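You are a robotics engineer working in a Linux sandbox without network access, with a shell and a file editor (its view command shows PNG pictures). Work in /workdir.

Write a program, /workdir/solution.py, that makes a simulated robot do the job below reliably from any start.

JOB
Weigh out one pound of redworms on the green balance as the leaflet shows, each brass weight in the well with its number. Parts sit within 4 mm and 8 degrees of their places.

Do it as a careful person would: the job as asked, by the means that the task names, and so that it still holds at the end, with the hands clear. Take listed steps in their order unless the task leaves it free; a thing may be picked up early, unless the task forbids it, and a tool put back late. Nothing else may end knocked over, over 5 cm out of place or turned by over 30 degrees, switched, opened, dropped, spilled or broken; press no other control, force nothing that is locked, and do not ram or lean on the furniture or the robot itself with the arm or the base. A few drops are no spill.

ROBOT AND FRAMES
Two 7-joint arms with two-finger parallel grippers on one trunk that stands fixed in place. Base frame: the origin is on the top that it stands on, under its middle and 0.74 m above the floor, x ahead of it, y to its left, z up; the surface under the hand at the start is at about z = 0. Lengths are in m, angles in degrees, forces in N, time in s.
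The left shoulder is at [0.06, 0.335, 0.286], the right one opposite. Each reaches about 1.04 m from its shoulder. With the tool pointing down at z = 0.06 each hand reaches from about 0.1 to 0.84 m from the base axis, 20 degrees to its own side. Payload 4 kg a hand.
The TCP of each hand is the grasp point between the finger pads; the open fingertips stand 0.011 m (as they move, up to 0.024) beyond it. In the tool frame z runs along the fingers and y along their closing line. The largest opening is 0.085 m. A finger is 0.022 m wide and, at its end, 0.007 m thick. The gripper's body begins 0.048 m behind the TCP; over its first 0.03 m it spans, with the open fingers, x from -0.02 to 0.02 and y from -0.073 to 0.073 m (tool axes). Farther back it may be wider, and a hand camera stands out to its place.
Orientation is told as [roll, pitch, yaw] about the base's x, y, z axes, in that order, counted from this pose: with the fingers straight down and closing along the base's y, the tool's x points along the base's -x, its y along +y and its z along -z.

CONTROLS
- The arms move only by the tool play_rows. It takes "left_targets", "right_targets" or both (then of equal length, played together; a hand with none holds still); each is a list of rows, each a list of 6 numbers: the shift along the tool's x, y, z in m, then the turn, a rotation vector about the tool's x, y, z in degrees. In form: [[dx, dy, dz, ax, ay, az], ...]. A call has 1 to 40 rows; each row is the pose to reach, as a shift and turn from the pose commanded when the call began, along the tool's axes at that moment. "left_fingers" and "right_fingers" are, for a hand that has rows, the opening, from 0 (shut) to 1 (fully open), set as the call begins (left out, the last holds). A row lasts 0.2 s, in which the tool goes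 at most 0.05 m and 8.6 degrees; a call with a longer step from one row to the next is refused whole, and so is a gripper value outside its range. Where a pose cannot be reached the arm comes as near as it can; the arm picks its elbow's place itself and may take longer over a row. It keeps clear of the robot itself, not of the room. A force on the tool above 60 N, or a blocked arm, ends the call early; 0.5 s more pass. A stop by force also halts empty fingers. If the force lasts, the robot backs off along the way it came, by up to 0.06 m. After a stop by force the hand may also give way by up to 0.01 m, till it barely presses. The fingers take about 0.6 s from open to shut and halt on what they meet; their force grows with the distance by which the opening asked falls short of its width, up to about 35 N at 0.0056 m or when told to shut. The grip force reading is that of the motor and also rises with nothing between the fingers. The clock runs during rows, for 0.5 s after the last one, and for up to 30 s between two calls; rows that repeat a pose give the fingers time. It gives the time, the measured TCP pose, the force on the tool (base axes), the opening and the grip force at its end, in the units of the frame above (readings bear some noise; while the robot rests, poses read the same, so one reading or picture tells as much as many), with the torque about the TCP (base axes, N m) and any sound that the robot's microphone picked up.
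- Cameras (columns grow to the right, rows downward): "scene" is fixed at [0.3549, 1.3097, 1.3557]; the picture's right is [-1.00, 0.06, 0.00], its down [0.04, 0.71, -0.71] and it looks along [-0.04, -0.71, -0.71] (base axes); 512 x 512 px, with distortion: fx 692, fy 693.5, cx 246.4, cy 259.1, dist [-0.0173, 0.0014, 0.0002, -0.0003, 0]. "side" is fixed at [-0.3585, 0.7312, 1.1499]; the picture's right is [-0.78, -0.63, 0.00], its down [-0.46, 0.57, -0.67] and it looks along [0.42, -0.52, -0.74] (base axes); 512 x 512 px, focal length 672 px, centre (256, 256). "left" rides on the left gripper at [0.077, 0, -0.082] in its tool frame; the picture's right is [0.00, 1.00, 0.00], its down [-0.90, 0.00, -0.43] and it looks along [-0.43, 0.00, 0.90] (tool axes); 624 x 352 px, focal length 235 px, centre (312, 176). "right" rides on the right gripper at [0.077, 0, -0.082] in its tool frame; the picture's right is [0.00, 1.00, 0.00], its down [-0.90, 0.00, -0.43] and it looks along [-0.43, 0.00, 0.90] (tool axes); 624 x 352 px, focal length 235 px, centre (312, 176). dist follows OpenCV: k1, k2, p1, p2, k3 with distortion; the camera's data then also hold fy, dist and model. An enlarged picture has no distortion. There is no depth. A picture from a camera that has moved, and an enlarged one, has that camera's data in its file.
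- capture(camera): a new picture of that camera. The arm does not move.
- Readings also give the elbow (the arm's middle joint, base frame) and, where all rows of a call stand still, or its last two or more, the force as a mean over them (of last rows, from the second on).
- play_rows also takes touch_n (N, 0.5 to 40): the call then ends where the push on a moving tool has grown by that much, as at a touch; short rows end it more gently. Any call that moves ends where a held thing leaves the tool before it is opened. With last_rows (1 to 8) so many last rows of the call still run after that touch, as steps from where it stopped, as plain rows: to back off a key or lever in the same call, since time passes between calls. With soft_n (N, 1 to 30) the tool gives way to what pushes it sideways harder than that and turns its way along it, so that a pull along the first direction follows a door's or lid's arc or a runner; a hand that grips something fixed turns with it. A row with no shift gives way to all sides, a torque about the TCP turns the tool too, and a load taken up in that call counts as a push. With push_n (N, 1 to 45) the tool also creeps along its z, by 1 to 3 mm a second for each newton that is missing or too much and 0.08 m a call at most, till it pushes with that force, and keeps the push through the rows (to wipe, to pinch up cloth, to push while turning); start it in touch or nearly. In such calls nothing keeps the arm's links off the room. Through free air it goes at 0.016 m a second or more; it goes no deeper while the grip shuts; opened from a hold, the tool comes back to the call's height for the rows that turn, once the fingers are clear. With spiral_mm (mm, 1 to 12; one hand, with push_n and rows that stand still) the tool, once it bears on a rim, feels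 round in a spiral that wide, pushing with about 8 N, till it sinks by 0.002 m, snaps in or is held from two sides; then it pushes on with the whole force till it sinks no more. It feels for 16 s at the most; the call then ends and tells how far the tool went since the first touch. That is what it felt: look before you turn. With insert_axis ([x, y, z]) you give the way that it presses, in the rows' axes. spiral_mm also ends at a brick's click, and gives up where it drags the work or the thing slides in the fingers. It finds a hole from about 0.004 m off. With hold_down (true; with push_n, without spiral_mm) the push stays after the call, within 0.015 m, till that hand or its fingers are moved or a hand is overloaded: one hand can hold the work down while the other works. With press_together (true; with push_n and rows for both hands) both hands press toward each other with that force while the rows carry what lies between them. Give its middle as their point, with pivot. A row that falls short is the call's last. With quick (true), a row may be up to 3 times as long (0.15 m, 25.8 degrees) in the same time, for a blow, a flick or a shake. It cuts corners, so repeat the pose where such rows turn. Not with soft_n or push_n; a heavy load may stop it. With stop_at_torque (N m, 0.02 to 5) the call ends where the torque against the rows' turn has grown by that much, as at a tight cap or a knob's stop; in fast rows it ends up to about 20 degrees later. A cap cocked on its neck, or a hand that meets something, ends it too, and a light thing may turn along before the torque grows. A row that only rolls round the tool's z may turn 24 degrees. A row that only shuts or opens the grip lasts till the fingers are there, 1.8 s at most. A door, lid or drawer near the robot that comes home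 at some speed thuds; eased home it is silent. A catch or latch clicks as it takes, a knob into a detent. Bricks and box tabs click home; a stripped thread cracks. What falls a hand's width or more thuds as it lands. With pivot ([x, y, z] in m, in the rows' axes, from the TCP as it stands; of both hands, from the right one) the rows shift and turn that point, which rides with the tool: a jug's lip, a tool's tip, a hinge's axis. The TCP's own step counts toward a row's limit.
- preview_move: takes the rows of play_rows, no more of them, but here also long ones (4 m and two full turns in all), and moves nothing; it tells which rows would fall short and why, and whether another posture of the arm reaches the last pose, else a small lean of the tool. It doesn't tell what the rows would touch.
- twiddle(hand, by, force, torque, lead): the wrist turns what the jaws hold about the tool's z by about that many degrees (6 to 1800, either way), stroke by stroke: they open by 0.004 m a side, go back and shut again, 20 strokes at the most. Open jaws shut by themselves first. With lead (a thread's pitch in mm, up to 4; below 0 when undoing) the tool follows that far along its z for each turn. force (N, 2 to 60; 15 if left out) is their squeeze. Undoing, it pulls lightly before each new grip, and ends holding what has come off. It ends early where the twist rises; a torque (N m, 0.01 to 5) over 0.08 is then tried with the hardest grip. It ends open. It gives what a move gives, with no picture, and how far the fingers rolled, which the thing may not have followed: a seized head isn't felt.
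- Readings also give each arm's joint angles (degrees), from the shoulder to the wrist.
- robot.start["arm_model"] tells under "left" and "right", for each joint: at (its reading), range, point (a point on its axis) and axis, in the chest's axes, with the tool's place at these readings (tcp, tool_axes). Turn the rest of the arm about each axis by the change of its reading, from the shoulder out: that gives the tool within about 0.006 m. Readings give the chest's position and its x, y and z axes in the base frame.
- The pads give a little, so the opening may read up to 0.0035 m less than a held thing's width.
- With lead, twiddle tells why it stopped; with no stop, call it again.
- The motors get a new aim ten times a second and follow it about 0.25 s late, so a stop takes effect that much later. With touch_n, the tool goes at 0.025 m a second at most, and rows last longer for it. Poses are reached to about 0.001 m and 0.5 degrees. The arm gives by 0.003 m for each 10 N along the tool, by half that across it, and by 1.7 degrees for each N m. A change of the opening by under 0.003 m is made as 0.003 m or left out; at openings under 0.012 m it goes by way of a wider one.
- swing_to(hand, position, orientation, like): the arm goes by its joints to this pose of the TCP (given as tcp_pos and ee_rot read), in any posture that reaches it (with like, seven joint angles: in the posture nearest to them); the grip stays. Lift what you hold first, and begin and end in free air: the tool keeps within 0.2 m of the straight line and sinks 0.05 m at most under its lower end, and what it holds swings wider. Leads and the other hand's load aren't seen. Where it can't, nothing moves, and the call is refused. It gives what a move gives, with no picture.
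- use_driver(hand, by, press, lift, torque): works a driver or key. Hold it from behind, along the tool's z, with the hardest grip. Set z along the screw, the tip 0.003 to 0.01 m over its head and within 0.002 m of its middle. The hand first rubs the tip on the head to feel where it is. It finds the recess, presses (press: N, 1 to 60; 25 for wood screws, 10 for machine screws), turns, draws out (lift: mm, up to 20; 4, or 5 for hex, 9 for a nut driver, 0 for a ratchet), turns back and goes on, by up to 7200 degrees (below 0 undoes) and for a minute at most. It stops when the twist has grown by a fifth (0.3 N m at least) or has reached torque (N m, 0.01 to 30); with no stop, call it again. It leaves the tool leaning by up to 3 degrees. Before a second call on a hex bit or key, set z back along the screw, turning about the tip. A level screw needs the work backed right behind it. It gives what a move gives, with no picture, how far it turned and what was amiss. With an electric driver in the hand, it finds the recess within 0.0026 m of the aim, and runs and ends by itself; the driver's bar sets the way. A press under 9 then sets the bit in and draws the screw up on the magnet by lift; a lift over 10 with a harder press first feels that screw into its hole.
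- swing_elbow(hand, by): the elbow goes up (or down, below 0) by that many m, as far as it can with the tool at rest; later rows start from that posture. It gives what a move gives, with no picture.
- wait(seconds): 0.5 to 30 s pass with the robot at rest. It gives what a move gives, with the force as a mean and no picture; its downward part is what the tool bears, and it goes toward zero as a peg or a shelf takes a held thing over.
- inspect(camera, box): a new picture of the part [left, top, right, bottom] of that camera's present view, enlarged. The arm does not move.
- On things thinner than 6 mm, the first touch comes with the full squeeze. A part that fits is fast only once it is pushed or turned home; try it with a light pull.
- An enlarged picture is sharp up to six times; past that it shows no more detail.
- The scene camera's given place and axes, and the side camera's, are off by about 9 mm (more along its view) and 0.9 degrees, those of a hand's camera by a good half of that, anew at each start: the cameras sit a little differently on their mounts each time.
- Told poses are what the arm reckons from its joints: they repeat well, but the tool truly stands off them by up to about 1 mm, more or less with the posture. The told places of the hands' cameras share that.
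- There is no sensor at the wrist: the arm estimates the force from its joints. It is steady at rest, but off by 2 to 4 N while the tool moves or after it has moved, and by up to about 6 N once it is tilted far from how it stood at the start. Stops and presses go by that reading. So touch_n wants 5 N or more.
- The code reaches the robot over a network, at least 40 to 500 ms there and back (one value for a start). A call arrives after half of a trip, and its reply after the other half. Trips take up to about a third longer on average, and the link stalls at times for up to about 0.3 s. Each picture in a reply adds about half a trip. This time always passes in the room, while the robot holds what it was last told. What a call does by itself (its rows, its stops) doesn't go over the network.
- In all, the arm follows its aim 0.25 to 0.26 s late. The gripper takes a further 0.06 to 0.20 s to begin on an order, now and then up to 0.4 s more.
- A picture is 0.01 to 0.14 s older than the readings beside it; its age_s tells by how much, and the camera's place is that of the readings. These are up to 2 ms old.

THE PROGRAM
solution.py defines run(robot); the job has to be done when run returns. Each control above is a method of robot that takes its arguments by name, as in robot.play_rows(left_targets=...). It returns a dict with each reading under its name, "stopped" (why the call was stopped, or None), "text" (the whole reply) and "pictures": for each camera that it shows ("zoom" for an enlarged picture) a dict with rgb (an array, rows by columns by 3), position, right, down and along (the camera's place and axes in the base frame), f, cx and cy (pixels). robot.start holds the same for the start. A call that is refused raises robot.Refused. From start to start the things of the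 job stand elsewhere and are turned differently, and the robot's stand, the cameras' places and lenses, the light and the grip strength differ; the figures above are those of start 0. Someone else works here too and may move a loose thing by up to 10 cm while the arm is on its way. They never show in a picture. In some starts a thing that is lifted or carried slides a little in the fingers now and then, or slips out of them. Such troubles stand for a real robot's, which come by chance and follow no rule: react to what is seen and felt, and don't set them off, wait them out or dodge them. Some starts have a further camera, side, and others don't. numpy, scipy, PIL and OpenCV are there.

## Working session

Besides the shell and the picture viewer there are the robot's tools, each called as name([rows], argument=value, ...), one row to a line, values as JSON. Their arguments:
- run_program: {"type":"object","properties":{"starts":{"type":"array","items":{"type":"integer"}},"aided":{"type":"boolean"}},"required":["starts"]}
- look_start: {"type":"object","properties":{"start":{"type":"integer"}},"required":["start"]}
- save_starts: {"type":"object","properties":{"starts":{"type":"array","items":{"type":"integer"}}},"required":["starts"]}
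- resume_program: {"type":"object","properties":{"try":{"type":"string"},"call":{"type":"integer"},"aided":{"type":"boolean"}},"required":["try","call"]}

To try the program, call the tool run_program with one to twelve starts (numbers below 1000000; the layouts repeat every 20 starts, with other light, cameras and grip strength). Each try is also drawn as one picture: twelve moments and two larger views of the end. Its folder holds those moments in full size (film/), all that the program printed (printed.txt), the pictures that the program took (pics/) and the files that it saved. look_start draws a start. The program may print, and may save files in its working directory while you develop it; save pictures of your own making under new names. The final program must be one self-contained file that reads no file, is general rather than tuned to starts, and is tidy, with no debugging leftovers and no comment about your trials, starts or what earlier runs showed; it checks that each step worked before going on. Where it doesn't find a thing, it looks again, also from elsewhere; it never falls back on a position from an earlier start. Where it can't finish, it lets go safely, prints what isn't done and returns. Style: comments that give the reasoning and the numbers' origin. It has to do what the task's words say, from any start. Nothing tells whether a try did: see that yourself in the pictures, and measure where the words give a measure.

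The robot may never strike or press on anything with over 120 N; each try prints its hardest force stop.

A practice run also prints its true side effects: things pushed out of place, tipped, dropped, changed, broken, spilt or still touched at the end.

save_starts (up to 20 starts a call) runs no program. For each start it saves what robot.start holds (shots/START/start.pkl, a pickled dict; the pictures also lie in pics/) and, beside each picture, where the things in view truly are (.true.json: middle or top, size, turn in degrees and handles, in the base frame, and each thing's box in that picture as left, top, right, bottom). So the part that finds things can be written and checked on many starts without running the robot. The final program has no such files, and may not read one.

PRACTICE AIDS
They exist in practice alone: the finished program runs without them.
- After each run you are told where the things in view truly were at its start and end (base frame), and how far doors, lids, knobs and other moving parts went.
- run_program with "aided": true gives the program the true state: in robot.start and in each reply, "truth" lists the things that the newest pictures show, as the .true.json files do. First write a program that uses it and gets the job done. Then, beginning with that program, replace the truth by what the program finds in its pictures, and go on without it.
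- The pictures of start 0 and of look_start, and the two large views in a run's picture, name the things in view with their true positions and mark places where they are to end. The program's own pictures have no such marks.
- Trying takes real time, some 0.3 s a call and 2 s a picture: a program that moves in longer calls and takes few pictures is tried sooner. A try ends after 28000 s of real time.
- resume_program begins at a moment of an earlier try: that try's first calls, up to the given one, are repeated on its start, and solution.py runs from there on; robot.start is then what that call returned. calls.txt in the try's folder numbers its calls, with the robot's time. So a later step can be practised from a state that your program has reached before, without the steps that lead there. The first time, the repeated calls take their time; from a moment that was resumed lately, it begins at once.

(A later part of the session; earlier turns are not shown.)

```bash
cd /workdir; grep -v '   rows' runs/010_start18/diag.txt | cut -c1-230 | head -150
```

```text
[ 47  177.0s] identify 0.85 green bal at(250.9,-35.7,69.6) tilt 0.0 yaw -30.2 views [31, 34, 36, 43, 45, 47] | err(-2.1,1.3,0.6) true tilt 0 yaw -30.0
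[ 55  211.2s] identify 0.94 white cup at(473.4,-414.9,41.4) tilt 1.3 yaw 77.5 views [53, 55] | err(0.4,0.1,0.4) true tilt 1 yaw 78.0
[ 55  211.2s] refit BAD 0.13 cup of re at(435.2,-439.2,60.4) tilt 0.0 yaw 77.5 moved(-0.0,-0.1,0.0) 0.0deg views [53, 55] | err(209.2,41.8,19.4) true tilt 0 yaw -122.0
[ 55  211.2s] refit BAD 0.13 cup of re at(449.1,-376.8,59.0) tilt 0.0 yaw 77.5 moved(-0.0,-0.1,-0.0) 0.0deg views [53, 55] | err(223.1,104.2,18.0) true tilt 0 yaw -122.0
[ 55  211.2s] refit BAD 0.19 cup of re at(497.6,-453.1,60.4) tilt 0.0 yaw 77.5 moved(1.0,-0.9,-1.0) 1.8deg views [53, 55] | err(271.6,27.9,19.4) true tilt 0 yaw -122.0
[ 55  211.2s] refit BAD 0.17 cup of re at(511.5,-390.7,58.9) tilt 0.0 yaw 77.5 moved(0.2,0.1,-0.0) 0.1deg views [53, 55] | err(285.5,90.3,17.9) true tilt 0 yaw -122.0
[ 62  241.7s] identify 0.90 black wei at(414.9,424.4,40.2) tilt 0.4 yaw -13.0 views [60, 62] | err(0.9,0.4,0.2) true tilt 0 yaw -13.0
[ 62  241.7s] refit BAD 0.30 8 oz weig at(391.3,462.8,46.8) tilt 0.0 yaw -13.0 moved(0.0,0.1,0.1) 0.1deg views [60, 62] | err(344.3,280.8,24.8) true tilt 0 yaw 105.0
[ 62  241.7s] refit BAD 0.35 4 oz weig at(453.4,448.4,43.5) tilt 0.0 yaw -13.0 moved(-0.0,-0.0,0.0) 0.0deg views [60, 62] | err(220.4,78.4,16.5) true tilt 0 yaw -173.0
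[ 62  241.7s] refit BAD 0.41 2 oz weig at(376.6,400.5,39.8) tilt 0.0 yaw -13.0 moved(0.0,-0.0,0.0) 0.1deg views [60, 62] | err(-39.4,172.5,15.8) true tilt 0 yaw 156.0
[ 62  241.7s] refit BAD 0.37 2 oz weig at(438.9,386.1,40.0) tilt 0.0 yaw -13.0 moved(0.0,-0.0,-0.0) 0.0deg views [60, 62] | err(22.9,158.1,16.0) true tilt 0 yaw 156.0
[ 70  271.4s] identify 0.87 cup of re at(465.2,-89.6,33.4) tilt 0.2 yaw -0.0 views [68, 70] | err(0.2,0.4,1.4) true tilt 0 yaw -69.0
[ 74  281.0s] identify 0.91 cup of re at(254.4,-212.3,43.2) tilt 0.1 yaw 0.0 views [72, 74] | err(0.4,0.7,2.2) true tilt 0 yaw -163.0
[ 78  290.4s] identify 0.85 cup of re at(153.7,-299.2,39.2) tilt 16.4 yaw 154.6 views [76, 78] | err(0.7,0.8,2.2) true tilt 16 yaw -68.0
[ 82  299.1s] identify 0.88 cup of re at(226.6,-480.6,42.9) tilt 0.2 yaw -0.0 views [80, 82] | err(0.6,0.4,1.9) true tilt 0 yaw -122.0
[ 94  329.1s] identify 0.80 8 oz weig at(49.5,180.5,21.2) tilt 0.7 yaw -0.0 views [86, 94] | err(2.5,-1.5,-0.8) true tilt 0 yaw 105.0
[106  355.6s] identify 0.80 4 oz weig at(233.3,370.8,26.9) tilt 0.8 yaw 0.0 views [104, 106] | err(0.3,0.8,-0.1) true tilt 0 yaw -173.0
[110  368.4s] identify 0.81 2 oz weig at(416.5,228.2,23.8) tilt 0.6 yaw -0.0 views [108, 110] | err(0.5,0.2,-0.2) true tilt 0 yaw 156.0
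[114  379.2s] identify 0.80 2 oz weig at(290.3,217.7,23.4) tilt 0.6 yaw -0.0 views [112, 114] | err(0.3,0.7,-0.6) true tilt 0 yaw 145.0
[114  379.2s] FIRST LOOK missing [] cal ['(-3.8,-0.2,-1.7)', '(-8.2,4.0,-3.0)']
[114  379.2s] PLAN (1s) left black wei at(414.8,424.9,40.3) tilt 0.4 yaw -13.0 cost 0.56 hold lean 0 z 60 w 14 open 28 final True goal(179.9,6.2,77.0)
[116  386.5s] refit ok  0.74 green bal at(252.3,-37.3,70.7) tilt 0.0 yaw -30.4 moved(1.4,-2.3,1.7) 0.2deg views [116] | err(-0.7,-0.3,1.7) true tilt 0 yaw -30.0
[119  394.7s] refit ok  0.89 black wei at(414.9,423.0,41.2) tilt 0.7 yaw -13.1 moved(0.0,-1.9,0.9) 0.6deg views [119] | err(0.9,-1.0,1.2) true tilt 0 yaw -13.0
[124  406.0s] refit ok  0.88 black wei at(413.5,422.5,126.3) tilt 0.0 yaw -13.1 moved(-0.5,-0.1,-0.1) 0.9deg views [124] | err(0.5,-0.5,1.3) true tilt 0 yaw -13.0
[124  406.0s] gauge slid (-0.3,-0.4,0.1) [ 0.2 -0.9  0. ] lag (-0.5,-0.8,0.2)
[129  415.4s] refit ok  0.87 black wei at(182.3,3.4,189.2) tilt 0.5 yaw -30.5 moved(-0.3,-0.2,-0.1) 0.3deg views [129] | err(0.3,-1.6,1.2) true tilt 0 yaw -30.0
[129  415.4s] gauge slid (-0.4,-0.1,0.1) [-0.2  0.1  0.1] lag (-0.2,-1.0,-0.4)
[131  419.3s] refit ok  0.86 black wei at(181.7,5.0,123.7) tilt 0.0 yaw -30.6 moved(-0.0,0.1,-0.0) 0.1deg views [131] | err(-0.3,-1.0,0.7) true tilt 1 yaw -30.0
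[131  419.3s] gauge slid (0.1,-0.1,0.0) [-0.1  0.  -0. ] lag (-0.8,-0.8,-0.4)
[133  421.9s] refit ok  0.85 black wei at(180.6,4.5,105.2) tilt 0.1 yaw -30.3 moved(-0.1,0.0,0.1) 0.3deg views [133] | err(-0.4,-1.5,1.2) true tilt 1 yaw -30.0
[133  421.9s] gauge slid (-0.0,-0.1,-0.1) [-0.1  0.2 -0.2] lag (-0.4,-0.0,-0.0)
[138  430.5s] refit ok  0.91 black wei at(181.5,4.7,104.5) tilt 0.7 yaw -30.2 moved(1.2,0.6,-5.6) 0.9deg views [138] | err(1.5,-1.3,0.5) true tilt 0 yaw -30.0
[141  443.5s] PLAN (2s) right white cup at(473.9,-415.4,41.1) tilt 1.3 yaw 77.4 cost 0.62 hold lean 0 z 60 w 14 open 28 final True goal(328.2,-81.8,78.7)
[144  451.5s] refit ok  0.83 green bal at(250.6,-35.4,69.2) tilt 0.0 yaw -30.0 moved(-1.7,1.9,-1.5) 0.4deg views [144] | err(-2.4,1.6,0.2) true tilt 0 yaw -30.0
[146  456.9s] refit ok  0.95 white cup at(473.4,-415.0,41.6) tilt 1.2 yaw 77.4 moved(-0.5,0.4,0.5) 0.1deg views [146] | err(0.4,0.0,0.6) true tilt 1 yaw 78.0
[151  468.4s] refit ok  0.94 white cup at(473.3,-414.8,126.3) tilt 1.4 yaw 77.5 moved(0.0,-0.8,-0.5) 0.3deg views [151] | err(0.3,0.2,0.3) true tilt 1 yaw 78.0
[151  468.4s] gauge slid (-0.4,0.7,0.5) [-0.1 -0.3 -0. ] lag (1.2,0.9,-0.5)
[154  473.8s] refit ok  0.93 white cup at(325.8,-79.5,191.4) tilt 0.1 yaw 149.9 moved(-0.0,0.0,-0.1) 0.1deg views [154] | err(-0.2,0.5,0.4) true tilt 1 yaw 150.0
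[154  473.8s] gauge slid (0.0,-0.0,0.1) [-0.  -0.1  0. ] lag (0.0,1.0,0.3)
[156  477.6s] refit ok  0.94 white cup at(326.3,-79.3,124.9) tilt 0.1 yaw 149.9 moved(-0.0,-0.0,0.0) 0.0deg views [156] | err(-0.7,0.7,0.9) true tilt 1 yaw 150.0
[156  477.6s] gauge slid (0.0,-0.0,-0.0) [-0.  0. -0.] lag (-0.1,1.4,-0.0)
[158  480.5s] refit ok  0.94 white cup at(327.2,-78.8,105.7) tilt 0.4 yaw 149.9 moved(-0.0,-0.0,0.0) 0.1deg views [158] | err(0.2,1.2,0.7) true tilt 0 yaw 150.0
[158  480.5s] gauge slid (-0.0,-0.0,-0.0) [ 0.  -0.1  0. ] lag (-0.8,0.8,0.9)
[163  489.3s] refit ok  0.96 white cup at(327.0,-79.0,110.9) tilt 0.3 yaw 149.8 moved(-1.2,0.3,-0.4) 0.2deg views [163] | err(-0.0,1.0,0.9) true tilt 0 yaw 150.0
[166  498.7s] PLAN (3s) left 2 oz weig at(416.7,228.2,23.7) tilt 0.0 yaw -0.0 cost 0.54 hold lean 0 z 42 w 16 open 30 final True goal(191.7,-37.7,88.0)
[168  504.9s] refit ok  0.81 2 oz weig at(416.9,228.0,24.6) tilt 0.2 yaw 0.2 moved(0.2,-0.2,0.9) 0.3deg views [168] | err(0.9,0.0,0.6) true tilt 0 yaw 156.0
[173  516.6s] refit ok  0.82 2 oz weig at(418.0,227.4,110.3) tilt 0.3 yaw 0.0 moved(0.7,-0.9,0.3) 0.4deg views [173] | err(1.0,0.4,1.3) true tilt 1 yaw 156.0
[173  516.6s] gauge slid (1.1,-0.4,-0.3) [ 0.2 -0.3  0.2] lag (-1.0,-0.0,0.0)
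[176  522.4s] refit ok  0.83 2 oz weig at(191.7,-38.2,180.6) tilt 0.9 yaw -59.5 moved(0.2,-0.0,-2.3) 0.6deg views [176] | err(1.7,-0.2,0.6) true tilt 1 yaw 93.0
[176  522.4s] gauge slid (-0.1,-0.2,2.3) [-0.5  0.4 -0.2] lag (-0.3,0.2,0.1)
[177  522.4s] refit ok  0.91 black wei at(182.0,5.5,104.7) tilt 0.3 yaw -30.2 moved(2.1,-0.4,1.7) 0.5deg views [177] | err(2.0,-0.5,0.7) true tilt 0 yaw -30.0
[179  526.8s] refit ok  0.82 2 oz weig at(193.8,-38.0,118.6) tilt 0.2 yaw -58.7 moved(0.1,-0.1,0.0) 1.9deg views [179] | err(1.8,0.0,0.6) true tilt 0 yaw 92.0
[179  526.8s] gauge slid (0.0,-0.1,-0.0) [-0.5  0.3 -1.9] lag (-0.1,-0.1,0.3)
[180  526.8s] refit ok  0.86 black wei at(181.6,5.5,104.9) tilt 0.2 yaw -30.3 moved(-0.4,-0.1,0.1) 0.1deg views [180] | err(1.6,-0.5,0.9) true tilt 0 yaw -30.0
[182  529.8s] refit ok  0.78 2 oz weig at(193.1,-39.1,104.7) tilt 1.0 yaw -61.1 moved(-0.2,-0.1,0.1) 1.2deg views [182] | err(1.1,-1.1,0.7) true tilt 0 yaw 91.0
[182  529.8s] gauge slid (0.2,0.1,-0.2) [-0.7  0.5  0.8] lag (-0.6,0.5,0.4)
[186  537.2s] refit ok  0.92 black wei at(182.1,5.5,104.6) tilt 0.3 yaw -30.3 moved(0.6,0.0,-0.3) 0.1deg views [186] | err(2.1,-0.5,0.6) true tilt 0 yaw -30.0
[187  537.2s] refit ok  0.74 2 oz weig at(194.1,-38.8,104.3) tilt 0.2 yaw -61.1 moved(0.4,-0.5,-0.0) 0.2deg views [187] | err(2.1,0.2,0.3) true tilt 0 yaw 91.0
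[187  537.2s] PLAN (1s) left 2 oz weig at(290.5,217.8,23.7) tilt 0.0 yaw -0.0 cost 0.64 hold lean 15 z 42 w 16 open 30 final True goal(138.5,-6.0,89.4)
[189  545.1s] refit ok  0.81 2 oz weig at(291.1,217.4,23.9) tilt 0.3 yaw 0.0 moved(0.6,-0.4,0.2) 0.3deg views [189] | err(1.1,0.4,-0.1) true tilt 0 yaw 145.0
[194  556.4s] refit ok  0.78 2 oz weig at(304.7,204.9,107.6) tilt 0.1 yaw 0.0 moved(0.8,-0.0,0.7) 0.1deg views [194] | err(1.7,-0.1,0.6) true tilt 1 yaw 145.0
[194  556.4s] gauge slid (0.4,-0.6,-0.8) [ 0.   0.1 -0.1] lag (-1.0,-0.3,0.0)
[197  561.9s] refit ok  0.80 2 oz weig at(138.8,-6.7,183.3) tilt 2.0 yaw -44.9 moved(0.0,0.5,-0.5) 1.8deg views [197] | err(1.8,0.3,0.3) true tilt 1 yaw 100.0
[197  561.9s] gauge slid (-0.4,-0.0,0.6) [-0.3  1.8  0.1] lag (-1.2,0.3,0.0)
[198  561.9s] refit ok  0.92 black wei at(182.5,5.4,104.1) tilt 0.6 yaw -30.3 moved(0.4,-0.1,-0.5) 0.5deg views [198] | err(2.5,-0.6,0.1) true tilt 0 yaw -30.0
[200  567.5s] refit ok  0.80 2 oz weig at(139.5,-5.7,117.9) tilt 0.3 yaw -45.1 moved(-0.0,0.2,-0.1) 0.3deg views [200] | err(1.5,0.3,0.9) true tilt 2 yaw 100.0
[200  567.5s] gauge slid (-0.1,0.0,0.2) [-0.1  0.3  0.1] lag (-0.8,0.8,-0.1)
[201  567.5s] refit ok  0.92 black wei at(182.2,5.2,104.8) tilt 0.4 yaw -30.3 moved(-0.3,-0.2,0.7) 0.1deg views [201] | err(2.2,-0.8,0.8) true tilt 0 yaw -30.0
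[203  570.5s] refit ok  0.80 2 oz weig at(138.1,-8.7,105.5) tilt 1.8 yaw -45.3 moved(0.2,-2.2,1.2) 1.6deg views [203] | err(1.1,-1.7,1.5) true tilt 2 yaw 100.0
[203  570.5s] gauge slid (1.8,-0.2,-1.8) [ 0.3  1.5 -0.2] lag (-0.6,-0.0,0.4)
[207  577.8s] refit ok  0.94 black wei at(182.3,5.1,104.5) tilt 0.5 yaw -30.2 moved(0.0,-0.1,-0.3) 0.1deg views [207] | err(2.3,-0.9,0.5) true tilt 0 yaw -30.0
[208  577.8s] refit ok  0.79 2 oz weig at(138.3,-7.6,104.4) tilt 0.3 yaw -45.2 moved(-0.2,-1.1,0.3) 0.3deg views [208] | err(1.3,-0.6,0.4) true tilt 0 yaw 100.0
[208  577.8s] PLAN (3s) left 4 oz weig at(233.5,370.9,26.8) tilt 0.0 yaw 0.0 cost 1.12 hold lean 15 z 49 w 16 open 30 final True goal(226.1,16.5,89.6)
[211  590.2s] refit ok  0.87 4 oz weig at(233.3,371.0,27.5) tilt 0.7 yaw 0.1 moved(-0.2,0.1,0.6) 0.7deg views [211] | err(0.3,1.0,0.5) true tilt 0 yaw -173.0
[216  601.4s] refit ok  0.86 4 oz weig at(250.1,375.5,111.4) tilt 2.4 yaw -2.6 moved(-0.3,0.2,0.9) 3.8deg views [216] | err(0.1,1.5,1.4) true tilt 2 yaw -172.0
[216  601.4s] gauge slid (-0.5,-0.2,-0.8) [-1.8 -0.3  3.3] lag (-0.8,-0.9,-0.2)
[217  604.0s] STOPPED swing_to stopped (left hand): the held thing left the tool; the commanded pose is now the measured one
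[217  604.0s] SETBACK the 4 oz weight slipped out of the fingers ['4 oz weight'] @ ['carry_out', 'put', 'go', 'swing', 'read']
[229  639.9s] identify 0.82 4 oz weig at(253.1,377.2,27.3) tilt 0.5 yaw -0.0 views [227, 229] | err(1.1,1.2,0.3) true tilt 0 yaw -174.0
[229  639.9s] PLAN (0s) left 4 oz weig at(253.3,377.3,26.8) tilt 0.0 yaw 0.0 cost 0.99 hold lean 15 z 49 w 16 open 30 final True goal(226.1,16.5,89.6)
[231  646.0s] refit ok  0.87 4 oz weig at(252.1,376.6,27.4) tilt 0.7 yaw 0.2 moved(-1.1,-0.6,0.6) 0.8deg views [231] | err(0.1,0.6,0.4) true tilt 0 yaw -174.0
[236  657.5s] refit ok  0.87 4 oz weig at(269.1,382.2,111.0) tilt 1.4 yaw -0.6 moved(0.3,0.6,0.8) 1.8deg views [236] | err(0.1,1.2,1.0) true tilt 1 yaw -174.0
[236  657.5s] gauge slid (0.2,-0.5,-0.9) [-1.1 -0.3  1.4] lag (-0.8,0.1,-0.1)
[240  665.1s] refit ok  0.81 4 oz weig at(226.7,15.3,187.3) tilt 0.4 yaw -74.8 moved(-0.0,-0.1,-0.0) 0.1deg views [240] | err(1.7,-0.7,1.3) true tilt 0 yaw 112.0
[240  665.1s] gauge slid (0.0,0.1,0.0) [ 0.   0.  -0.1] lag (-1.1,-0.1,0.2)
[241  665.1s] refit ok  0.92 black wei at(182.0,5.6,104.1) tilt 0.6 yaw -30.1 moved(-0.2,0.5,-0.4) 0.2deg views [241] | err(2.0,-0.4,0.1) true tilt 0 yaw -30.0
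[243  669.5s] refit ok  0.82 4 oz weig at(226.1,17.1,122.1) tilt 1.3 yaw -75.2 moved(0.3,-0.5,0.5) 1.1deg views [243] | err(2.1,-0.9,2.1) true tilt 1 yaw 111.0
[243  669.5s] gauge slid (0.4,-0.1,-0.7) [-0.1 -1.1 -0.1] lag (-0.6,-0.0,0.1)
[244  669.5s] refit ok  0.90 black wei at(181.5,6.0,104.6) tilt 0.5 yaw -30.1 moved(-0.5,0.4,0.4) 0.2deg views [244] | err(1.5,-0.0,0.6) true tilt 0 yaw -30.0
[246  672.6s] refit ok  0.82 4 oz weig at(225.9,16.7,108.5) tilt 3.0 yaw -75.2 moved(0.2,-0.4,-0.1) 3.3deg views [246] | err(1.9,-1.3,1.5) true tilt 0 yaw 111.0
[246  672.6s] gauge slid (0.4,0.0,-0.0) [ 0.1  3.3 -0.2] lag (-0.9,0.1,2.0)
[250  680.3s] refit ok  0.92 black wei at(181.9,5.8,104.0) tilt 0.5 yaw -30.1 moved(0.4,-0.1,-0.5) 0.0deg views [250] | err(1.9,-0.2,0.0) true tilt 0 yaw -30.0
[251  680.3s] refit ok  0.78 4 oz weig at(226.2,17.1,108.1) tilt 1.0 yaw -75.2 moved(0.5,-0.2,1.1) 1.0deg views [251] | err(2.2,-0.9,1.1) true tilt 0 yaw 111.0
[251  680.3s] PLAN (16s) left 8 oz weig at(49.4,180.3,21.4) tilt 0.0 yaw 0.0 cost 2.35 hold lean 30 z 56 w 16 open 30 final True goal(170.3,49.5,88.7)
[255  710.0s] refit ok  0.80 8 oz weig at(50.7,180.3,20.3) tilt 1.3 yaw 0.3 moved(1.3,-0.0,-1.1) 1.4deg views [255] | err(3.7,-1.7,-1.7) true tilt 0 yaw 105.0
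[260  721.4s] refit ok  0.75 8 oz weig at(57.8,146.6,96.4) tilt 1.3 yaw 1.0 moved(-0.3,0.4,-0.3) 1.4deg views [260] | err(2.8,-2.4,-1.6) true tilt 0 yaw 105.0
[260  721.4s] gauge slid (0.3,-0.2,0.5) [ 0.3  1.3 -0.5] lag (-0.4,-0.5,0.5)
[263  727.1s] refit ok  0.79 8 oz weig at(171.3,49.2,190.2) tilt 1.7 yaw 43.4 moved(0.0,-0.4,-0.3) 2.3deg views [263] | err(3.3,0.2,-1.8) true tilt 2 yaw 149.0
[263  727.1s] gauge slid (-0.3,-0.4,0.2) [ 0.3 -1.1  2. ] lag (0.3,-0.3,0.7)
[264  727.1s] refit ok  0.95 black wei at(183.7,6.3,103.9) tilt 0.5 yaw -30.4 moved(1.8,0.5,-0.2) 0.5deg views [264] | err(3.7,0.3,-0.1) true tilt 0 yaw -30.0
[266  732.8s] refit ok  0.77 8 oz weig at(172.3,50.8,123.7) tilt 0.4 yaw 44.0 moved(-0.0,-0.1,0.2) 0.4deg views [266] | err(3.3,-0.2,-2.3) true tilt 0 yaw 150.0
[266  732.8s] gauge slid (0.1,-0.1,-0.1) [ 0.2 -0.1  0.3] lag (0.2,-0.6,-0.2)
[267  732.8s] refit ok  0.97 black wei at(182.5,5.8,104.0) tilt 0.7 yaw -30.4 moved(-1.2,-0.5,0.1) 0.3deg views [267] | err(2.5,-0.2,-0.0) true tilt 0 yaw -30.0
[269  737.6s] refit ok  0.70 8 oz weig at(171.3,49.5,109.3) tilt 0.2 yaw 44.8 moved(0.0,-0.1,-0.3) 0.4deg views [269] | err(2.3,0.5,-2.7) true tilt 0 yaw 151.0
[269  737.6s] gauge slid (-0.2,-0.1,0.3) [ 0.1 -0.2  0.3] lag (0.2,-0.3,-0.2)
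[273  745.4s] refit ok  0.93 black wei at(183.0,6.1,103.3) tilt 0.7 yaw -30.4 moved(0.4,0.2,-0.7) 0.0deg views [273] | err(3.0,0.1,-0.7) true tilt 0 yaw -30.0
[274  745.4s] refit ok  0.76 8 oz weig at(171.5,50.0,109.2) tilt 0.7 yaw 44.7 moved(-0.4,-0.1,-0.5) 0.7deg views [274] | err(2.5,1.0,-0.8) true tilt 0 yaw 151.0
[274  745.4s] PLAN (15s) left black wei at(183.0,6.1,103.3) tilt 0.7 yaw -30.4 cost 2.80 hold lean 30 z 61 w 14 open 28 final False goal(400.0,272.0,9.0)
[276  776.6s] refit ok  0.93 black wei at(181.0,8.5,102.9) tilt 0.5 yaw -30.3 moved(-1.9,2.4,-0.4) 0.5deg views [276] | err(1.0,2.5,-1.1) true tilt 0 yaw -30.0
[281  790.1s] refit ok  0.90 black wei at(205.3,31.3,179.2) tilt 4.0 yaw -31.0 moved(-0.1,-0.7,0.7) 4.4deg views [281] | err(0.3,2.3,-0.8) true tilt 5 yaw -31.0
[281  790.1s] gauge slid (0.9,-0.4,-0.3) [-0.6  4.4  0.3] lag (-0.2,0.4,0.0)
[285  798.4s] refit ok  0.92 black wei at(320.1,251.7,120.2) tilt 0.6 yaw -30.3 moved(0.2,-0.0,-0.2) 0.6deg views [285] | err(0.1,0.7,0.2) true tilt 1 yaw -30.0
[285  798.4s] gauge slid (-0.2,-0.1,0.2) [0.  0.6 0.1] lag (-0.4,0.1,0.3)
[286  804.5s] STOPPED play_rows stopped in row 7 (left hand): the force on the tool changed by as much as was asked; the commanded pose now lies on the row's line, as far along as the tool got
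[290  812.1s] refit ok  0.86 black wei at(320.3,252.6,40.0) tilt 0.5 yaw -29.9 moved(0.2,0.6,-0.6) 0.4deg views [290] | err(0.3,1.6,-0.0) true tilt 0 yaw -30.0
[290  812.1s] PLAN (16s) left black wei at(320.3,252.6,40.5) tilt 0.5 yaw -29.9 cost 2.17 hold lean 15 z 60 w 14 open 28 final False goal(400.0,272.0,9.0)
[292  838.5s] refit ok  0.91 black wei at(321.3,252.0,40.4) tilt 0.3 yaw -29.9 moved(1.0,-0.6,-0.1) 0.2deg views [292] | err(1.3,1.0,0.4) true tilt 0 yaw -30.0
[297  851.8s] refit ok  0.90 black wei at(337.2,259.7,123.3) tilt 0.2 yaw -29.9 moved(0.4,-0.5,0.2) 0.5deg views [297] | err(1.2,0.7,0.3) true tilt 0 yaw -30.0
[297  851.8s] gauge slid (-0.1,-0.6,-0.2) [ 0.3 -0.4  0.1] lag (-0.1,0.3,0.2)
[301  858.2s] refit ok  0.90 black wei at(399.9,271.4,120.2) tilt 0.2 yaw -30.0 moved(0.0,-0.1,0.0) 0.1deg views [301] | err(0.9,0.4,0.2) true tilt 0 yaw -30.0
[301  858.2s] gauge slid (0.0,-0.1,-0.0) [-0.1  0.  -0. ] lag (-0.4,0.4,0.0)
[302  863.7s] STOPPED play_rows stopped in row 7 (left hand): the force on the tool changed by as much as was asked; the commanded pose now lies on the row's line, as far along as the tool got
[306  871.6s] refit ok  0.91 black wei at(399.9,273.2,40.5) tilt 0.2 yaw -30.1 moved(0.2,0.7,-0.4) 0.2deg views [306] | err(0.9,1.2,0.5) true tilt 0 yaw -30.0
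[306  871.6s] PLAN (11s) left black wei at(399.9,273.2,40.2) tilt 0.2 yaw -30.1 cost 2.03 hold lean 0 z 60 w 14 open 28 final False goal(400.0,272.0,9.0)
[308  898.9s] refit ok  0.90 black wei at(400.0,272.1,41.2) tilt 0.3 yaw -30.1 moved(0.1,-1.1,1.0) 0.1deg views [308] | err(1.0,0.1,1.2) true tilt 0 yaw -30.0
[313  912.9s] refit ok  0.83 black wei at(399.3,271.0,126.4) tilt 0.4 yaw -30.0 moved(-0.3,-0.8,0.4) 0.1deg views [313] | err(1.3,0.0,1.4) true tilt 0 yaw -30.0
[313  912.9s] gauge slid (0.5,-0.7,-0.4) [-0.1 -0.  -0. ] lag (-0.3,-0.1,-0.2)
[317  919.0s] refit ok  0.86 black wei at(400.0,272.0,119.9) tilt 0.2 yaw -30.0 moved(0.0,-0.0,-0.0) 0.1deg views [317] | err(1.0,-0.0,0.9) true tilt 1 yaw -30.0
[317  919.0s] gauge slid (0.0,-0.0,0.0) [ 0.1  0.1 -0. ] lag (0.0,0.0,-0.1)
[318  924.5s] STOPPED play_rows stopped in row 7 (left hand): the force on the tool changed by as much as was asked; the commanded pose now lies on the row's line, as far along as the tool got
[322  932.3s] refit ok  0.90 black wei at(400.0,272.6,41.2) tilt 0.1 yaw -30.1 moved(0.1,0.8,-0.5) 0.3deg views [322] | err(1.0,-0.4,1.2) true tilt 0 yaw -30.0
[322  932.3s] PLAN (12s) left black wei at(400.0,272.6,40.1) tilt 0.1 yaw -30.1 cost 1.99 hold lean 0 z 60 w 14 open 28 final False goal(400.0,272.0,9.0)
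[324  951.7s] refit ok  0.90 black wei at(400.2,273.0,41.1) tilt 0.2 yaw -30.1 moved(0.1,0.4,1.0) 0.2deg views [324] | err(1.2,0.0,1.1) true tilt 0 yaw -30.0
[329  965.4s] refit ok  0.85 black wei at(399.5,270.9,126.4) tilt 0.1 yaw -30.0 moved(-0.4,-0.8,0.5) 0.3deg views [329] | err(1.5,-0.1,1.4) true tilt 0 yaw -30.0
[329  965.4s] gauge slid (0.6,-0.6,-0.5) [ 0.3  0.  -0. ] lag (-0.2,0.2,-0.1)
[333  971.7s] refit ok  0.86 black wei at(399.5,271.6,120.2) tilt 0.5 yaw -30.0 moved(-0.1,-0.1,0.0) 0.4deg views [333] | err(1.5,-0.4,1.2) true tilt 0 yaw -30.0
[333  971.7s] gauge slid (0.1,-0.1,-0.0) [-0.2 -0.4  0. ] lag (-0.5,0.1,0.1)
[334  977.7s] STOPPED play_rows stopped in row 7 (left hand): the force on the tool changed by as much as was asked; the commanded pose now lies on the row's line, as far along as the tool got
[338  985.2s] refit ok  0.89 black wei at(400.9,273.1,41.4) tilt 0.2 yaw -30.1 moved(0.7,1.0,-0.1) 0.2deg views [338] | err(1.9,0.1,1.4) true tilt 0 yaw -30.0
[338  985.2s] PLAN (13s) left black wei at(400.9,273.1,40.2) tilt 0.2 yaw -30.1 cost 1.99 hold lean 0 z 60 w 14 open 28 final False goal(400.0,272.0,9.0)
[340 1016.9s] refit ok  0.91 black wei at(400.6,273.2,41.1) tilt 0.2 yaw -30.1 moved(-0.3,0.1,1.0) 0.1deg views [340] | err(1.6,0.2,1.1) true tilt 0 yaw -30.0
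[345 1031.3s] refit ok  0.84 black wei at(400.8,271.1,126.2) tilt 0.4 yaw -30.1 moved(-0.5,-0.9,0.4) 0.4deg views [345] | err(1.8,-0.9,1.2) true tilt 0 yaw -30.0
[345 1031.3s] gauge slid (0.7,-0.8,-0.4) [ 0.3 -0.3  0.1] lag (0.1,0.3,-0.1)
[349 1037.5s] refit ok  0.85 black wei at(400.0,271.8,119.8) tilt 0.2 yaw -30.1 moved(0.0,-0.0,-0.0) 0.1deg views [349] | err(1.0,-0.2,0.8) true tilt 1 yaw -30.0
[349 1037.5s] gauge slid (-0.0,-0.0,0.0) [-0.   0.1 -0. ] lag (0.0,0.2,-0.2)
[350 1043.0s] STOPPED play_rows stopped in row 7 (left hand): the force on the tool changed by as much as was asked; the commanded pose now lies on the row's line, as far along as the tool got
[354 1051.0s] refit ok  0.91 black wei at(400.0,273.0,41.4) tilt 0.2 yaw -30.1 moved(0.6,1.0,0.0) 0.4deg views [354] | err(2.0,0.0,1.4) true tilt 0 yaw -30.0
[354 1051.0s] PLAN (10s) left black wei at(400.0,273.0,40.2) tilt 0.2 yaw -30.1 cost 1.98 hold lean 0 z 60 w 14 open 28 final False goal(400.0,272.0,9.0)
[356 1071.9s] refit ok  0.89 black wei at(400.0,273.1,41.2) tilt 0.3 yaw -30.1 moved(-0.0,0.1,1.0) 0.1deg views [356] | err(2.0,0.1,1.2) true tilt 0 yaw -30.0
[361 1086.2s] refit ok  0.83 black wei at(399.4,271.6,125.9) tilt 0.2 yaw -30.1 moved(-0.5,-0.8,-0.1) 0.3deg views [361] | err(1.4,-0.4,0.9) true tilt 0 yaw -30.0
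```

```bash
cd /workdir && grep -v '   rows' runs/010_start19/diag.txt | cut -c1-230 | tail -32; ls runs | grep 010; ls runs/010_start10 runs/010_start17
```

```text
[209  653.6s] gauge slid (-0.1,-0.1,0.6) [-0.2  1.7  1.3] lag (-0.8,-0.7,1.3)
[213  661.4s] refit ok  0.94 black wei at(398.0,25.6,104.1) tilt 0.2 yaw 171.9 moved(-0.0,0.0,-0.2) 0.0deg views [213] | err(-0.0,-0.4,0.1) true tilt 0 yaw 172.0
[214  661.4s] refit ok  0.81 4 oz weig at(362.1,-1.8,107.1) tilt 0.2 yaw -99.3 moved(0.3,-0.3,0.2) 0.2deg views [214] | err(0.1,-0.8,0.1) true tilt 0 yaw 71.0
[217  671.2s] PLAN (7s) left 2 oz weig at(256.6,501.6,23.7) tilt 0.0 yaw 0.0 cost 0.74 hold lean 15 z 42 w 16 open 30 final True goal(370.8,61.8,89.2)
[219  682.0s] refit ok  0.88 2 oz weig at(257.0,501.6,24.1) tilt 0.5 yaw -0.9 moved(0.4,-0.0,0.4) 1.0deg views [219] | err(-0.0,-0.4,0.1) true tilt 0 yaw -83.0
[224  693.5s] refit ok  0.84 2 oz weig at(271.9,510.9,107.2) tilt 0.9 yaw -1.9 moved(0.1,0.6,0.0) 1.7deg views [224] | err(-0.1,-0.1,1.2) true tilt 1 yaw -83.0
[224  693.5s] gauge slid (0.4,-0.5,-0.1) [-0.6 -0.5  1.5] lag (0.2,-1.1,-0.1)
[228  700.8s] refit ok  0.83 2 oz weig at(369.9,60.9,184.2) tilt 0.4 yaw -82.6 moved(-0.0,-0.0,0.0) 0.7deg views [228] | err(-0.1,-1.1,1.2) true tilt 0 yaw -164.0
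[228  700.8s] gauge slid (-0.0,0.0,-0.0) [ 0.2 -0.1 -0.6] lag (-0.2,-1.2,0.4)
[229  700.8s] refit ok  0.92 black wei at(397.9,25.6,103.9) tilt 0.0 yaw 171.8 moved(-0.0,-0.0,-0.2) 0.2deg views [229] | err(-0.1,-0.4,-0.1) true tilt 0 yaw 172.0
[231  705.0s] refit ok  0.79 2 oz weig at(370.8,62.1,117.2) tilt 0.5 yaw -83.0 moved(0.1,-0.2,0.1) 0.6deg views [231] | err(0.8,-0.9,1.2) true tilt 0 yaw -165.0
[231  705.0s] gauge slid (0.2,0.0,-0.1) [-0.5  0.2  0.1] lag (-0.0,-1.1,-0.3)
[232  705.0s] refit ok  0.90 black wei at(398.3,25.3,104.1) tilt 0.0 yaw 171.8 moved(0.4,-0.3,0.2) 0.1deg views [232] | err(0.3,-0.7,0.1) true tilt 0 yaw 172.0
[234  707.7s] refit ok  0.84 2 oz weig at(370.3,63.2,103.2) tilt 3.3 yaw -83.8 moved(-1.4,1.7,-1.3) 3.4deg views [234] | err(-1.7,1.2,-0.8) true tilt 0 yaw -165.0
[234  707.7s] gauge slid (-1.8,0.1,1.9) [-0.4 -3.3  0.5] lag (-0.1,-0.6,1.2)
[238  714.8s] refit ok  0.93 black wei at(398.0,25.4,104.3) tilt 0.0 yaw 171.8 moved(-0.3,0.1,0.2) 0.0deg views [238] | err(-0.0,-0.6,0.3) true tilt 0 yaw 172.0
[239  714.8s] refit ok  0.83 2 oz weig at(371.7,61.4,104.3) tilt 0.5 yaw -83.8 moved(0.8,-0.2,0.4) 0.5deg views [239] | err(-0.3,-0.6,0.3) true tilt 0 yaw -165.0
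[242  723.2s] PLAN (19s) left 8 oz weig at(141.4,409.0,21.4) tilt 0.0 yaw 0.0 cost 2.45 hold lean 30 z 58 w 16 open 30 final True goal(425.1,-10.9,89.3)
[244  746.0s] refit ok  0.83 8 oz weig at(141.9,409.3,22.3) tilt 0.5 yaw 0.2 moved(0.5,0.3,0.9) 0.5deg views [244] | err(-0.1,-0.7,0.3) true tilt 0 yaw -116.0
[249  756.9s] refit ok  0.84 8 oz weig at(166.2,434.6,97.8) tilt 0.1 yaw 0.2 moved(-0.3,0.5,-0.7) 0.5deg views [249] | err(0.2,-0.4,0.8) true tilt 0 yaw -116.0
[249  756.9s] gauge slid (0.5,-0.6,0.6) [ 0.  -0.4  0.2] lag (-0.2,-1.3,0.2)
[252  763.4s] refit ok  0.82 8 oz weig at(426.2,-11.4,190.5) tilt 1.0 yaw 7.1 moved(0.2,0.2,0.2) 1.2deg views [252] | err(0.2,0.6,0.5) true tilt 0 yaw -110.0
[252  763.4s] gauge slid (0.1,0.0,-0.3) [ 0.2  1.  -0.6] lag (-0.2,-1.0,-0.3)
[253  763.4s] refit ok  0.94 black wei at(398.1,26.2,104.1) tilt 0.1 yaw 171.8 moved(0.1,0.8,-0.2) 0.1deg views [253] | err(0.1,0.2,0.1) true tilt 0 yaw 172.0
[255  767.7s] refit ok  0.85 8 oz weig at(424.8,-9.8,123.9) tilt 0.3 yaw 6.7 moved(-0.0,-0.1,-0.0) 0.6deg views [255] | err(0.8,0.2,0.9) true tilt 1 yaw -110.0
[255  767.7s] gauge slid (-0.0,0.0,0.0) [-0.1  0.2  0.6] lag (0.2,-0.3,-0.7)
[256  767.7s] refit ok  0.90 black wei at(398.2,26.3,104.3) tilt 0.1 yaw 171.8 moved(0.1,0.1,0.2) 0.0deg views [256] | err(0.2,0.3,0.3) true tilt 0 yaw 172.0
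[258  770.5s] refit ok  0.79 8 oz weig at(425.6,-10.2,111.2) tilt 0.6 yaw 6.6 moved(0.0,0.1,0.0) 0.5deg views [258] | err(0.6,-0.2,0.2) true tilt 0 yaw -110.0
[258  770.5s] gauge slid (0.1,-0.1,-0.1) [0.  0.5 0. ] lag (1.3,-0.5,0.3)
[262  777.7s] refit ok  0.88 black wei at(398.4,26.3,104.5) tilt 0.1 yaw 171.8 moved(0.2,0.0,0.2) 0.0deg views [262] | err(0.4,0.3,0.5) true tilt 0 yaw 172.0
[263  777.7s] refit ok  0.80 8 oz weig at(425.7,-10.4,110.7) tilt 0.9 yaw 6.6 moved(-0.1,-0.5,-0.1) 0.9deg views [263] | err(-0.3,-0.4,0.7) true tilt 0 yaw -110.0
[266  788.1s] PLAN (83s) None
010_start10
010_start11
010_start17
010_start18
010_start19
010_start23
010_start26
010_start27
010_start32
010_start34
010_start36
010_start4
runs/010_start10:
diag.txt
pics
printed.txt
rec.pkl
solution.py

runs/010_start17:
diag.txt
pics
printed.txt
rec.pkl
solution.py
```

```bash
cd /workdir && grep -v '   rows' runs/010_start19/diag.txt | cut -c1-230 | grep -n -B8 -A6 SETBACK; tail -5 runs/010_start10/diag.txt | cut -c1-200; tail -5 runs/010_start17/diag.txt | cut -c1-200; cat runs/010_start10/printed.txt runs/010_start17/printed.txt; ls runs/010_start19/film | head -20
```

```text
44-[138  438.9s] refit ok  0.93 white cup at(231.0,51.3,105.1) tilt 0.4 yaw 171.8 moved(-0.0,-0.1,-0.0) 0.2deg views [138] | err(0.0,0.3,1.1) true tilt 0 yaw 82.0
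45-[138  438.9s] gauge slid (-0.0,-0.0,0.0) [-0.  -0.2 -0. ] lag (-1.5,-0.4,0.3)
46-[143  447.6s] refit ok  0.96 white cup at(230.9,51.0,110.8) tilt 0.2 yaw 171.8 moved(-0.3,0.9,-0.6) 0.3deg views [143] | err(0.9,1.0,0.8) true tilt 0 yaw 82.0
47-[145  454.1s] PLAN (2s) left 2 oz weig at(380.6,344.8,23.7) tilt 0.0 yaw 0.0 cost 0.55 hold lean 0 z 42 w 16 open 30 final True goal(372.2,62.6,89.5)
48-[147  459.6s] refit ok  0.79 2 oz weig at(380.8,344.7,23.7) tilt 0.4 yaw -0.0 moved(0.2,-0.1,0.0) 0.4deg views [147] | err(-0.2,-0.3,-0.3) true tilt 0 yaw -94.0
49-[152  470.7s] refit ok  0.83 2 oz weig at(381.2,344.4,109.6) tilt 0.4 yaw -0.5 moved(0.3,0.2,0.4) 1.1deg views [152] | err(-0.8,-0.6,0.6) true tilt 1 yaw -94.0
50-[152  470.7s] gauge slid (0.1,-0.4,-0.4) [0.7 0.5 0.6] lag (-0.7,-1.4,0.1)
51-[154  475.9s] STOPPED swing_to stopped (left hand): the held thing left the tool; the commanded pose is now the measured one
52:[154  475.9s] SETBACK the 2 oz weight slipped out of the fingers ['2 oz weight'] @ ['carry_out', 'put', 'go', 'swing', 'read']
53-[190  603.3s] identify 0.82 2 oz weig at(290.1,-35.4,10.6) tilt 100.2 yaw -23.7 views [188, 190] | err(0.1,0.6,0.6) true tilt 100 yaw -39.0
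54-[192  621.0s] PLAN (12s) left 4 oz weig at(263.7,566.5,26.8) tilt 0.0 yaw -0.0 cost 0.60 hold lean 0 z 50 w 16 open 30 final True goal(363.1,-0.8,89.5)
55-[194  627.4s] refit ok  0.80 4 oz weig at(263.7,566.6,27.0) tilt 0.1 yaw 0.0 moved(-0.0,0.1,0.2) 0.1deg views [194] | err(-0.3,-0.4,0.0) true tilt 0 yaw 169.0
56-[199  638.6s] refit ok  0.82 4 oz weig at(264.1,566.9,112.9) tilt 0.2 yaw -0.3 moved(0.2,0.4,0.7) 0.6deg views [199] | err(0.1,-0.1,0.9) true tilt 1 yaw 169.0
57-[199  638.6s] gauge slid (0.2,-0.4,-0.7) [-0.4 -0.3  0.4] lag (-0.2,-1.1,0.0)
58-[203  646.8s] refit ok  0.81 4 oz weig at(362.2,-1.3,186.9) tilt 0.3 yaw -98.0 moved(0.0,0.1,-0.2) 0.1deg views [203] | err(0.2,-0.3,0.9) true tilt 1 yaw 71.0
[238  674.5s] PLAN (9s) left 2 oz weig at(439.4,320.4,18.9) tilt 98.9 yaw 54.7 cost 5.39 hold lean 45 z 35 w 16 open 30 final False goal(440.0,320.0,9.0)
[243  698.3s] refit ok  0.79 2 oz weig at(439.9,320.0,18.1) tilt 98.1 yaw 56.5 moved(0.5,-0.3,-0.8) 0.8deg views [243] | err(-0.1,0.0,-0.9) true tilt 100 yaw -26.0
[244  702.5s]    rows left 5 {'left_fingers': 0.351} tcp (485.0,385.2,76.0) F [0.0, -2.8, 2.0] w 0.0294 g 0.0
[245  707.2s]    rows left 6 {'touch_n': 7} tcp (453.6,337.9,33.7) F [-0.4, -1.8, 0.9] w 0.0294 g 0.1
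[246  718.7s]    rows left 5 {'left_fingers': 0.0} tcp (453.6,337.9,33.7) F [-0.3, -2.0, 1.2] w 0.016 g 39.9
[269  743.7s]    rows left 5 {'left_fingers': 0.729} tcp (386.4,211.5,154.1) F [1.0, -1.8, -1.5] w 0.0623 g 0.1
[270  746.2s]    rows left 9 {} tcp (385.7,211.6,224.1) F [-0.1, -0.9, 0.4] w 0.0623 g 0.1
[271  748.3s]    rows left 5 {'left_fingers': 1.0} tcp (385.8,211.5,223.8) F [-0.1, -0.9, 0.5] w 0.0851 g 0.0
[272  748.3s] refit ok  0.94 white cup at(427.1,193.0,111.3) tilt 0.0 yaw 21.3 moved(-0.0,0.1,0.1) 0.1deg views [272] | err(0.1,-0.0,1.3) true tilt 0 yaw -69.0
[273  748.3s] refit ok  0.95 cup of re at(386.4,211.0,129.7) tilt 0.1 yaw 21.4 moved(0.4,-0.3,-0.2) 0.1deg views [273] | err(0.4,0.0,2.7) true tilt 0 yaw -76.0
00_0s.png
01_25s.png
02_53s.png
03_77s.png
04_145s.png
05_203s.png
06_270s.png
07_336s.png
08_421s.png
09_530s.png
10_661s.png
11_788s.png
```

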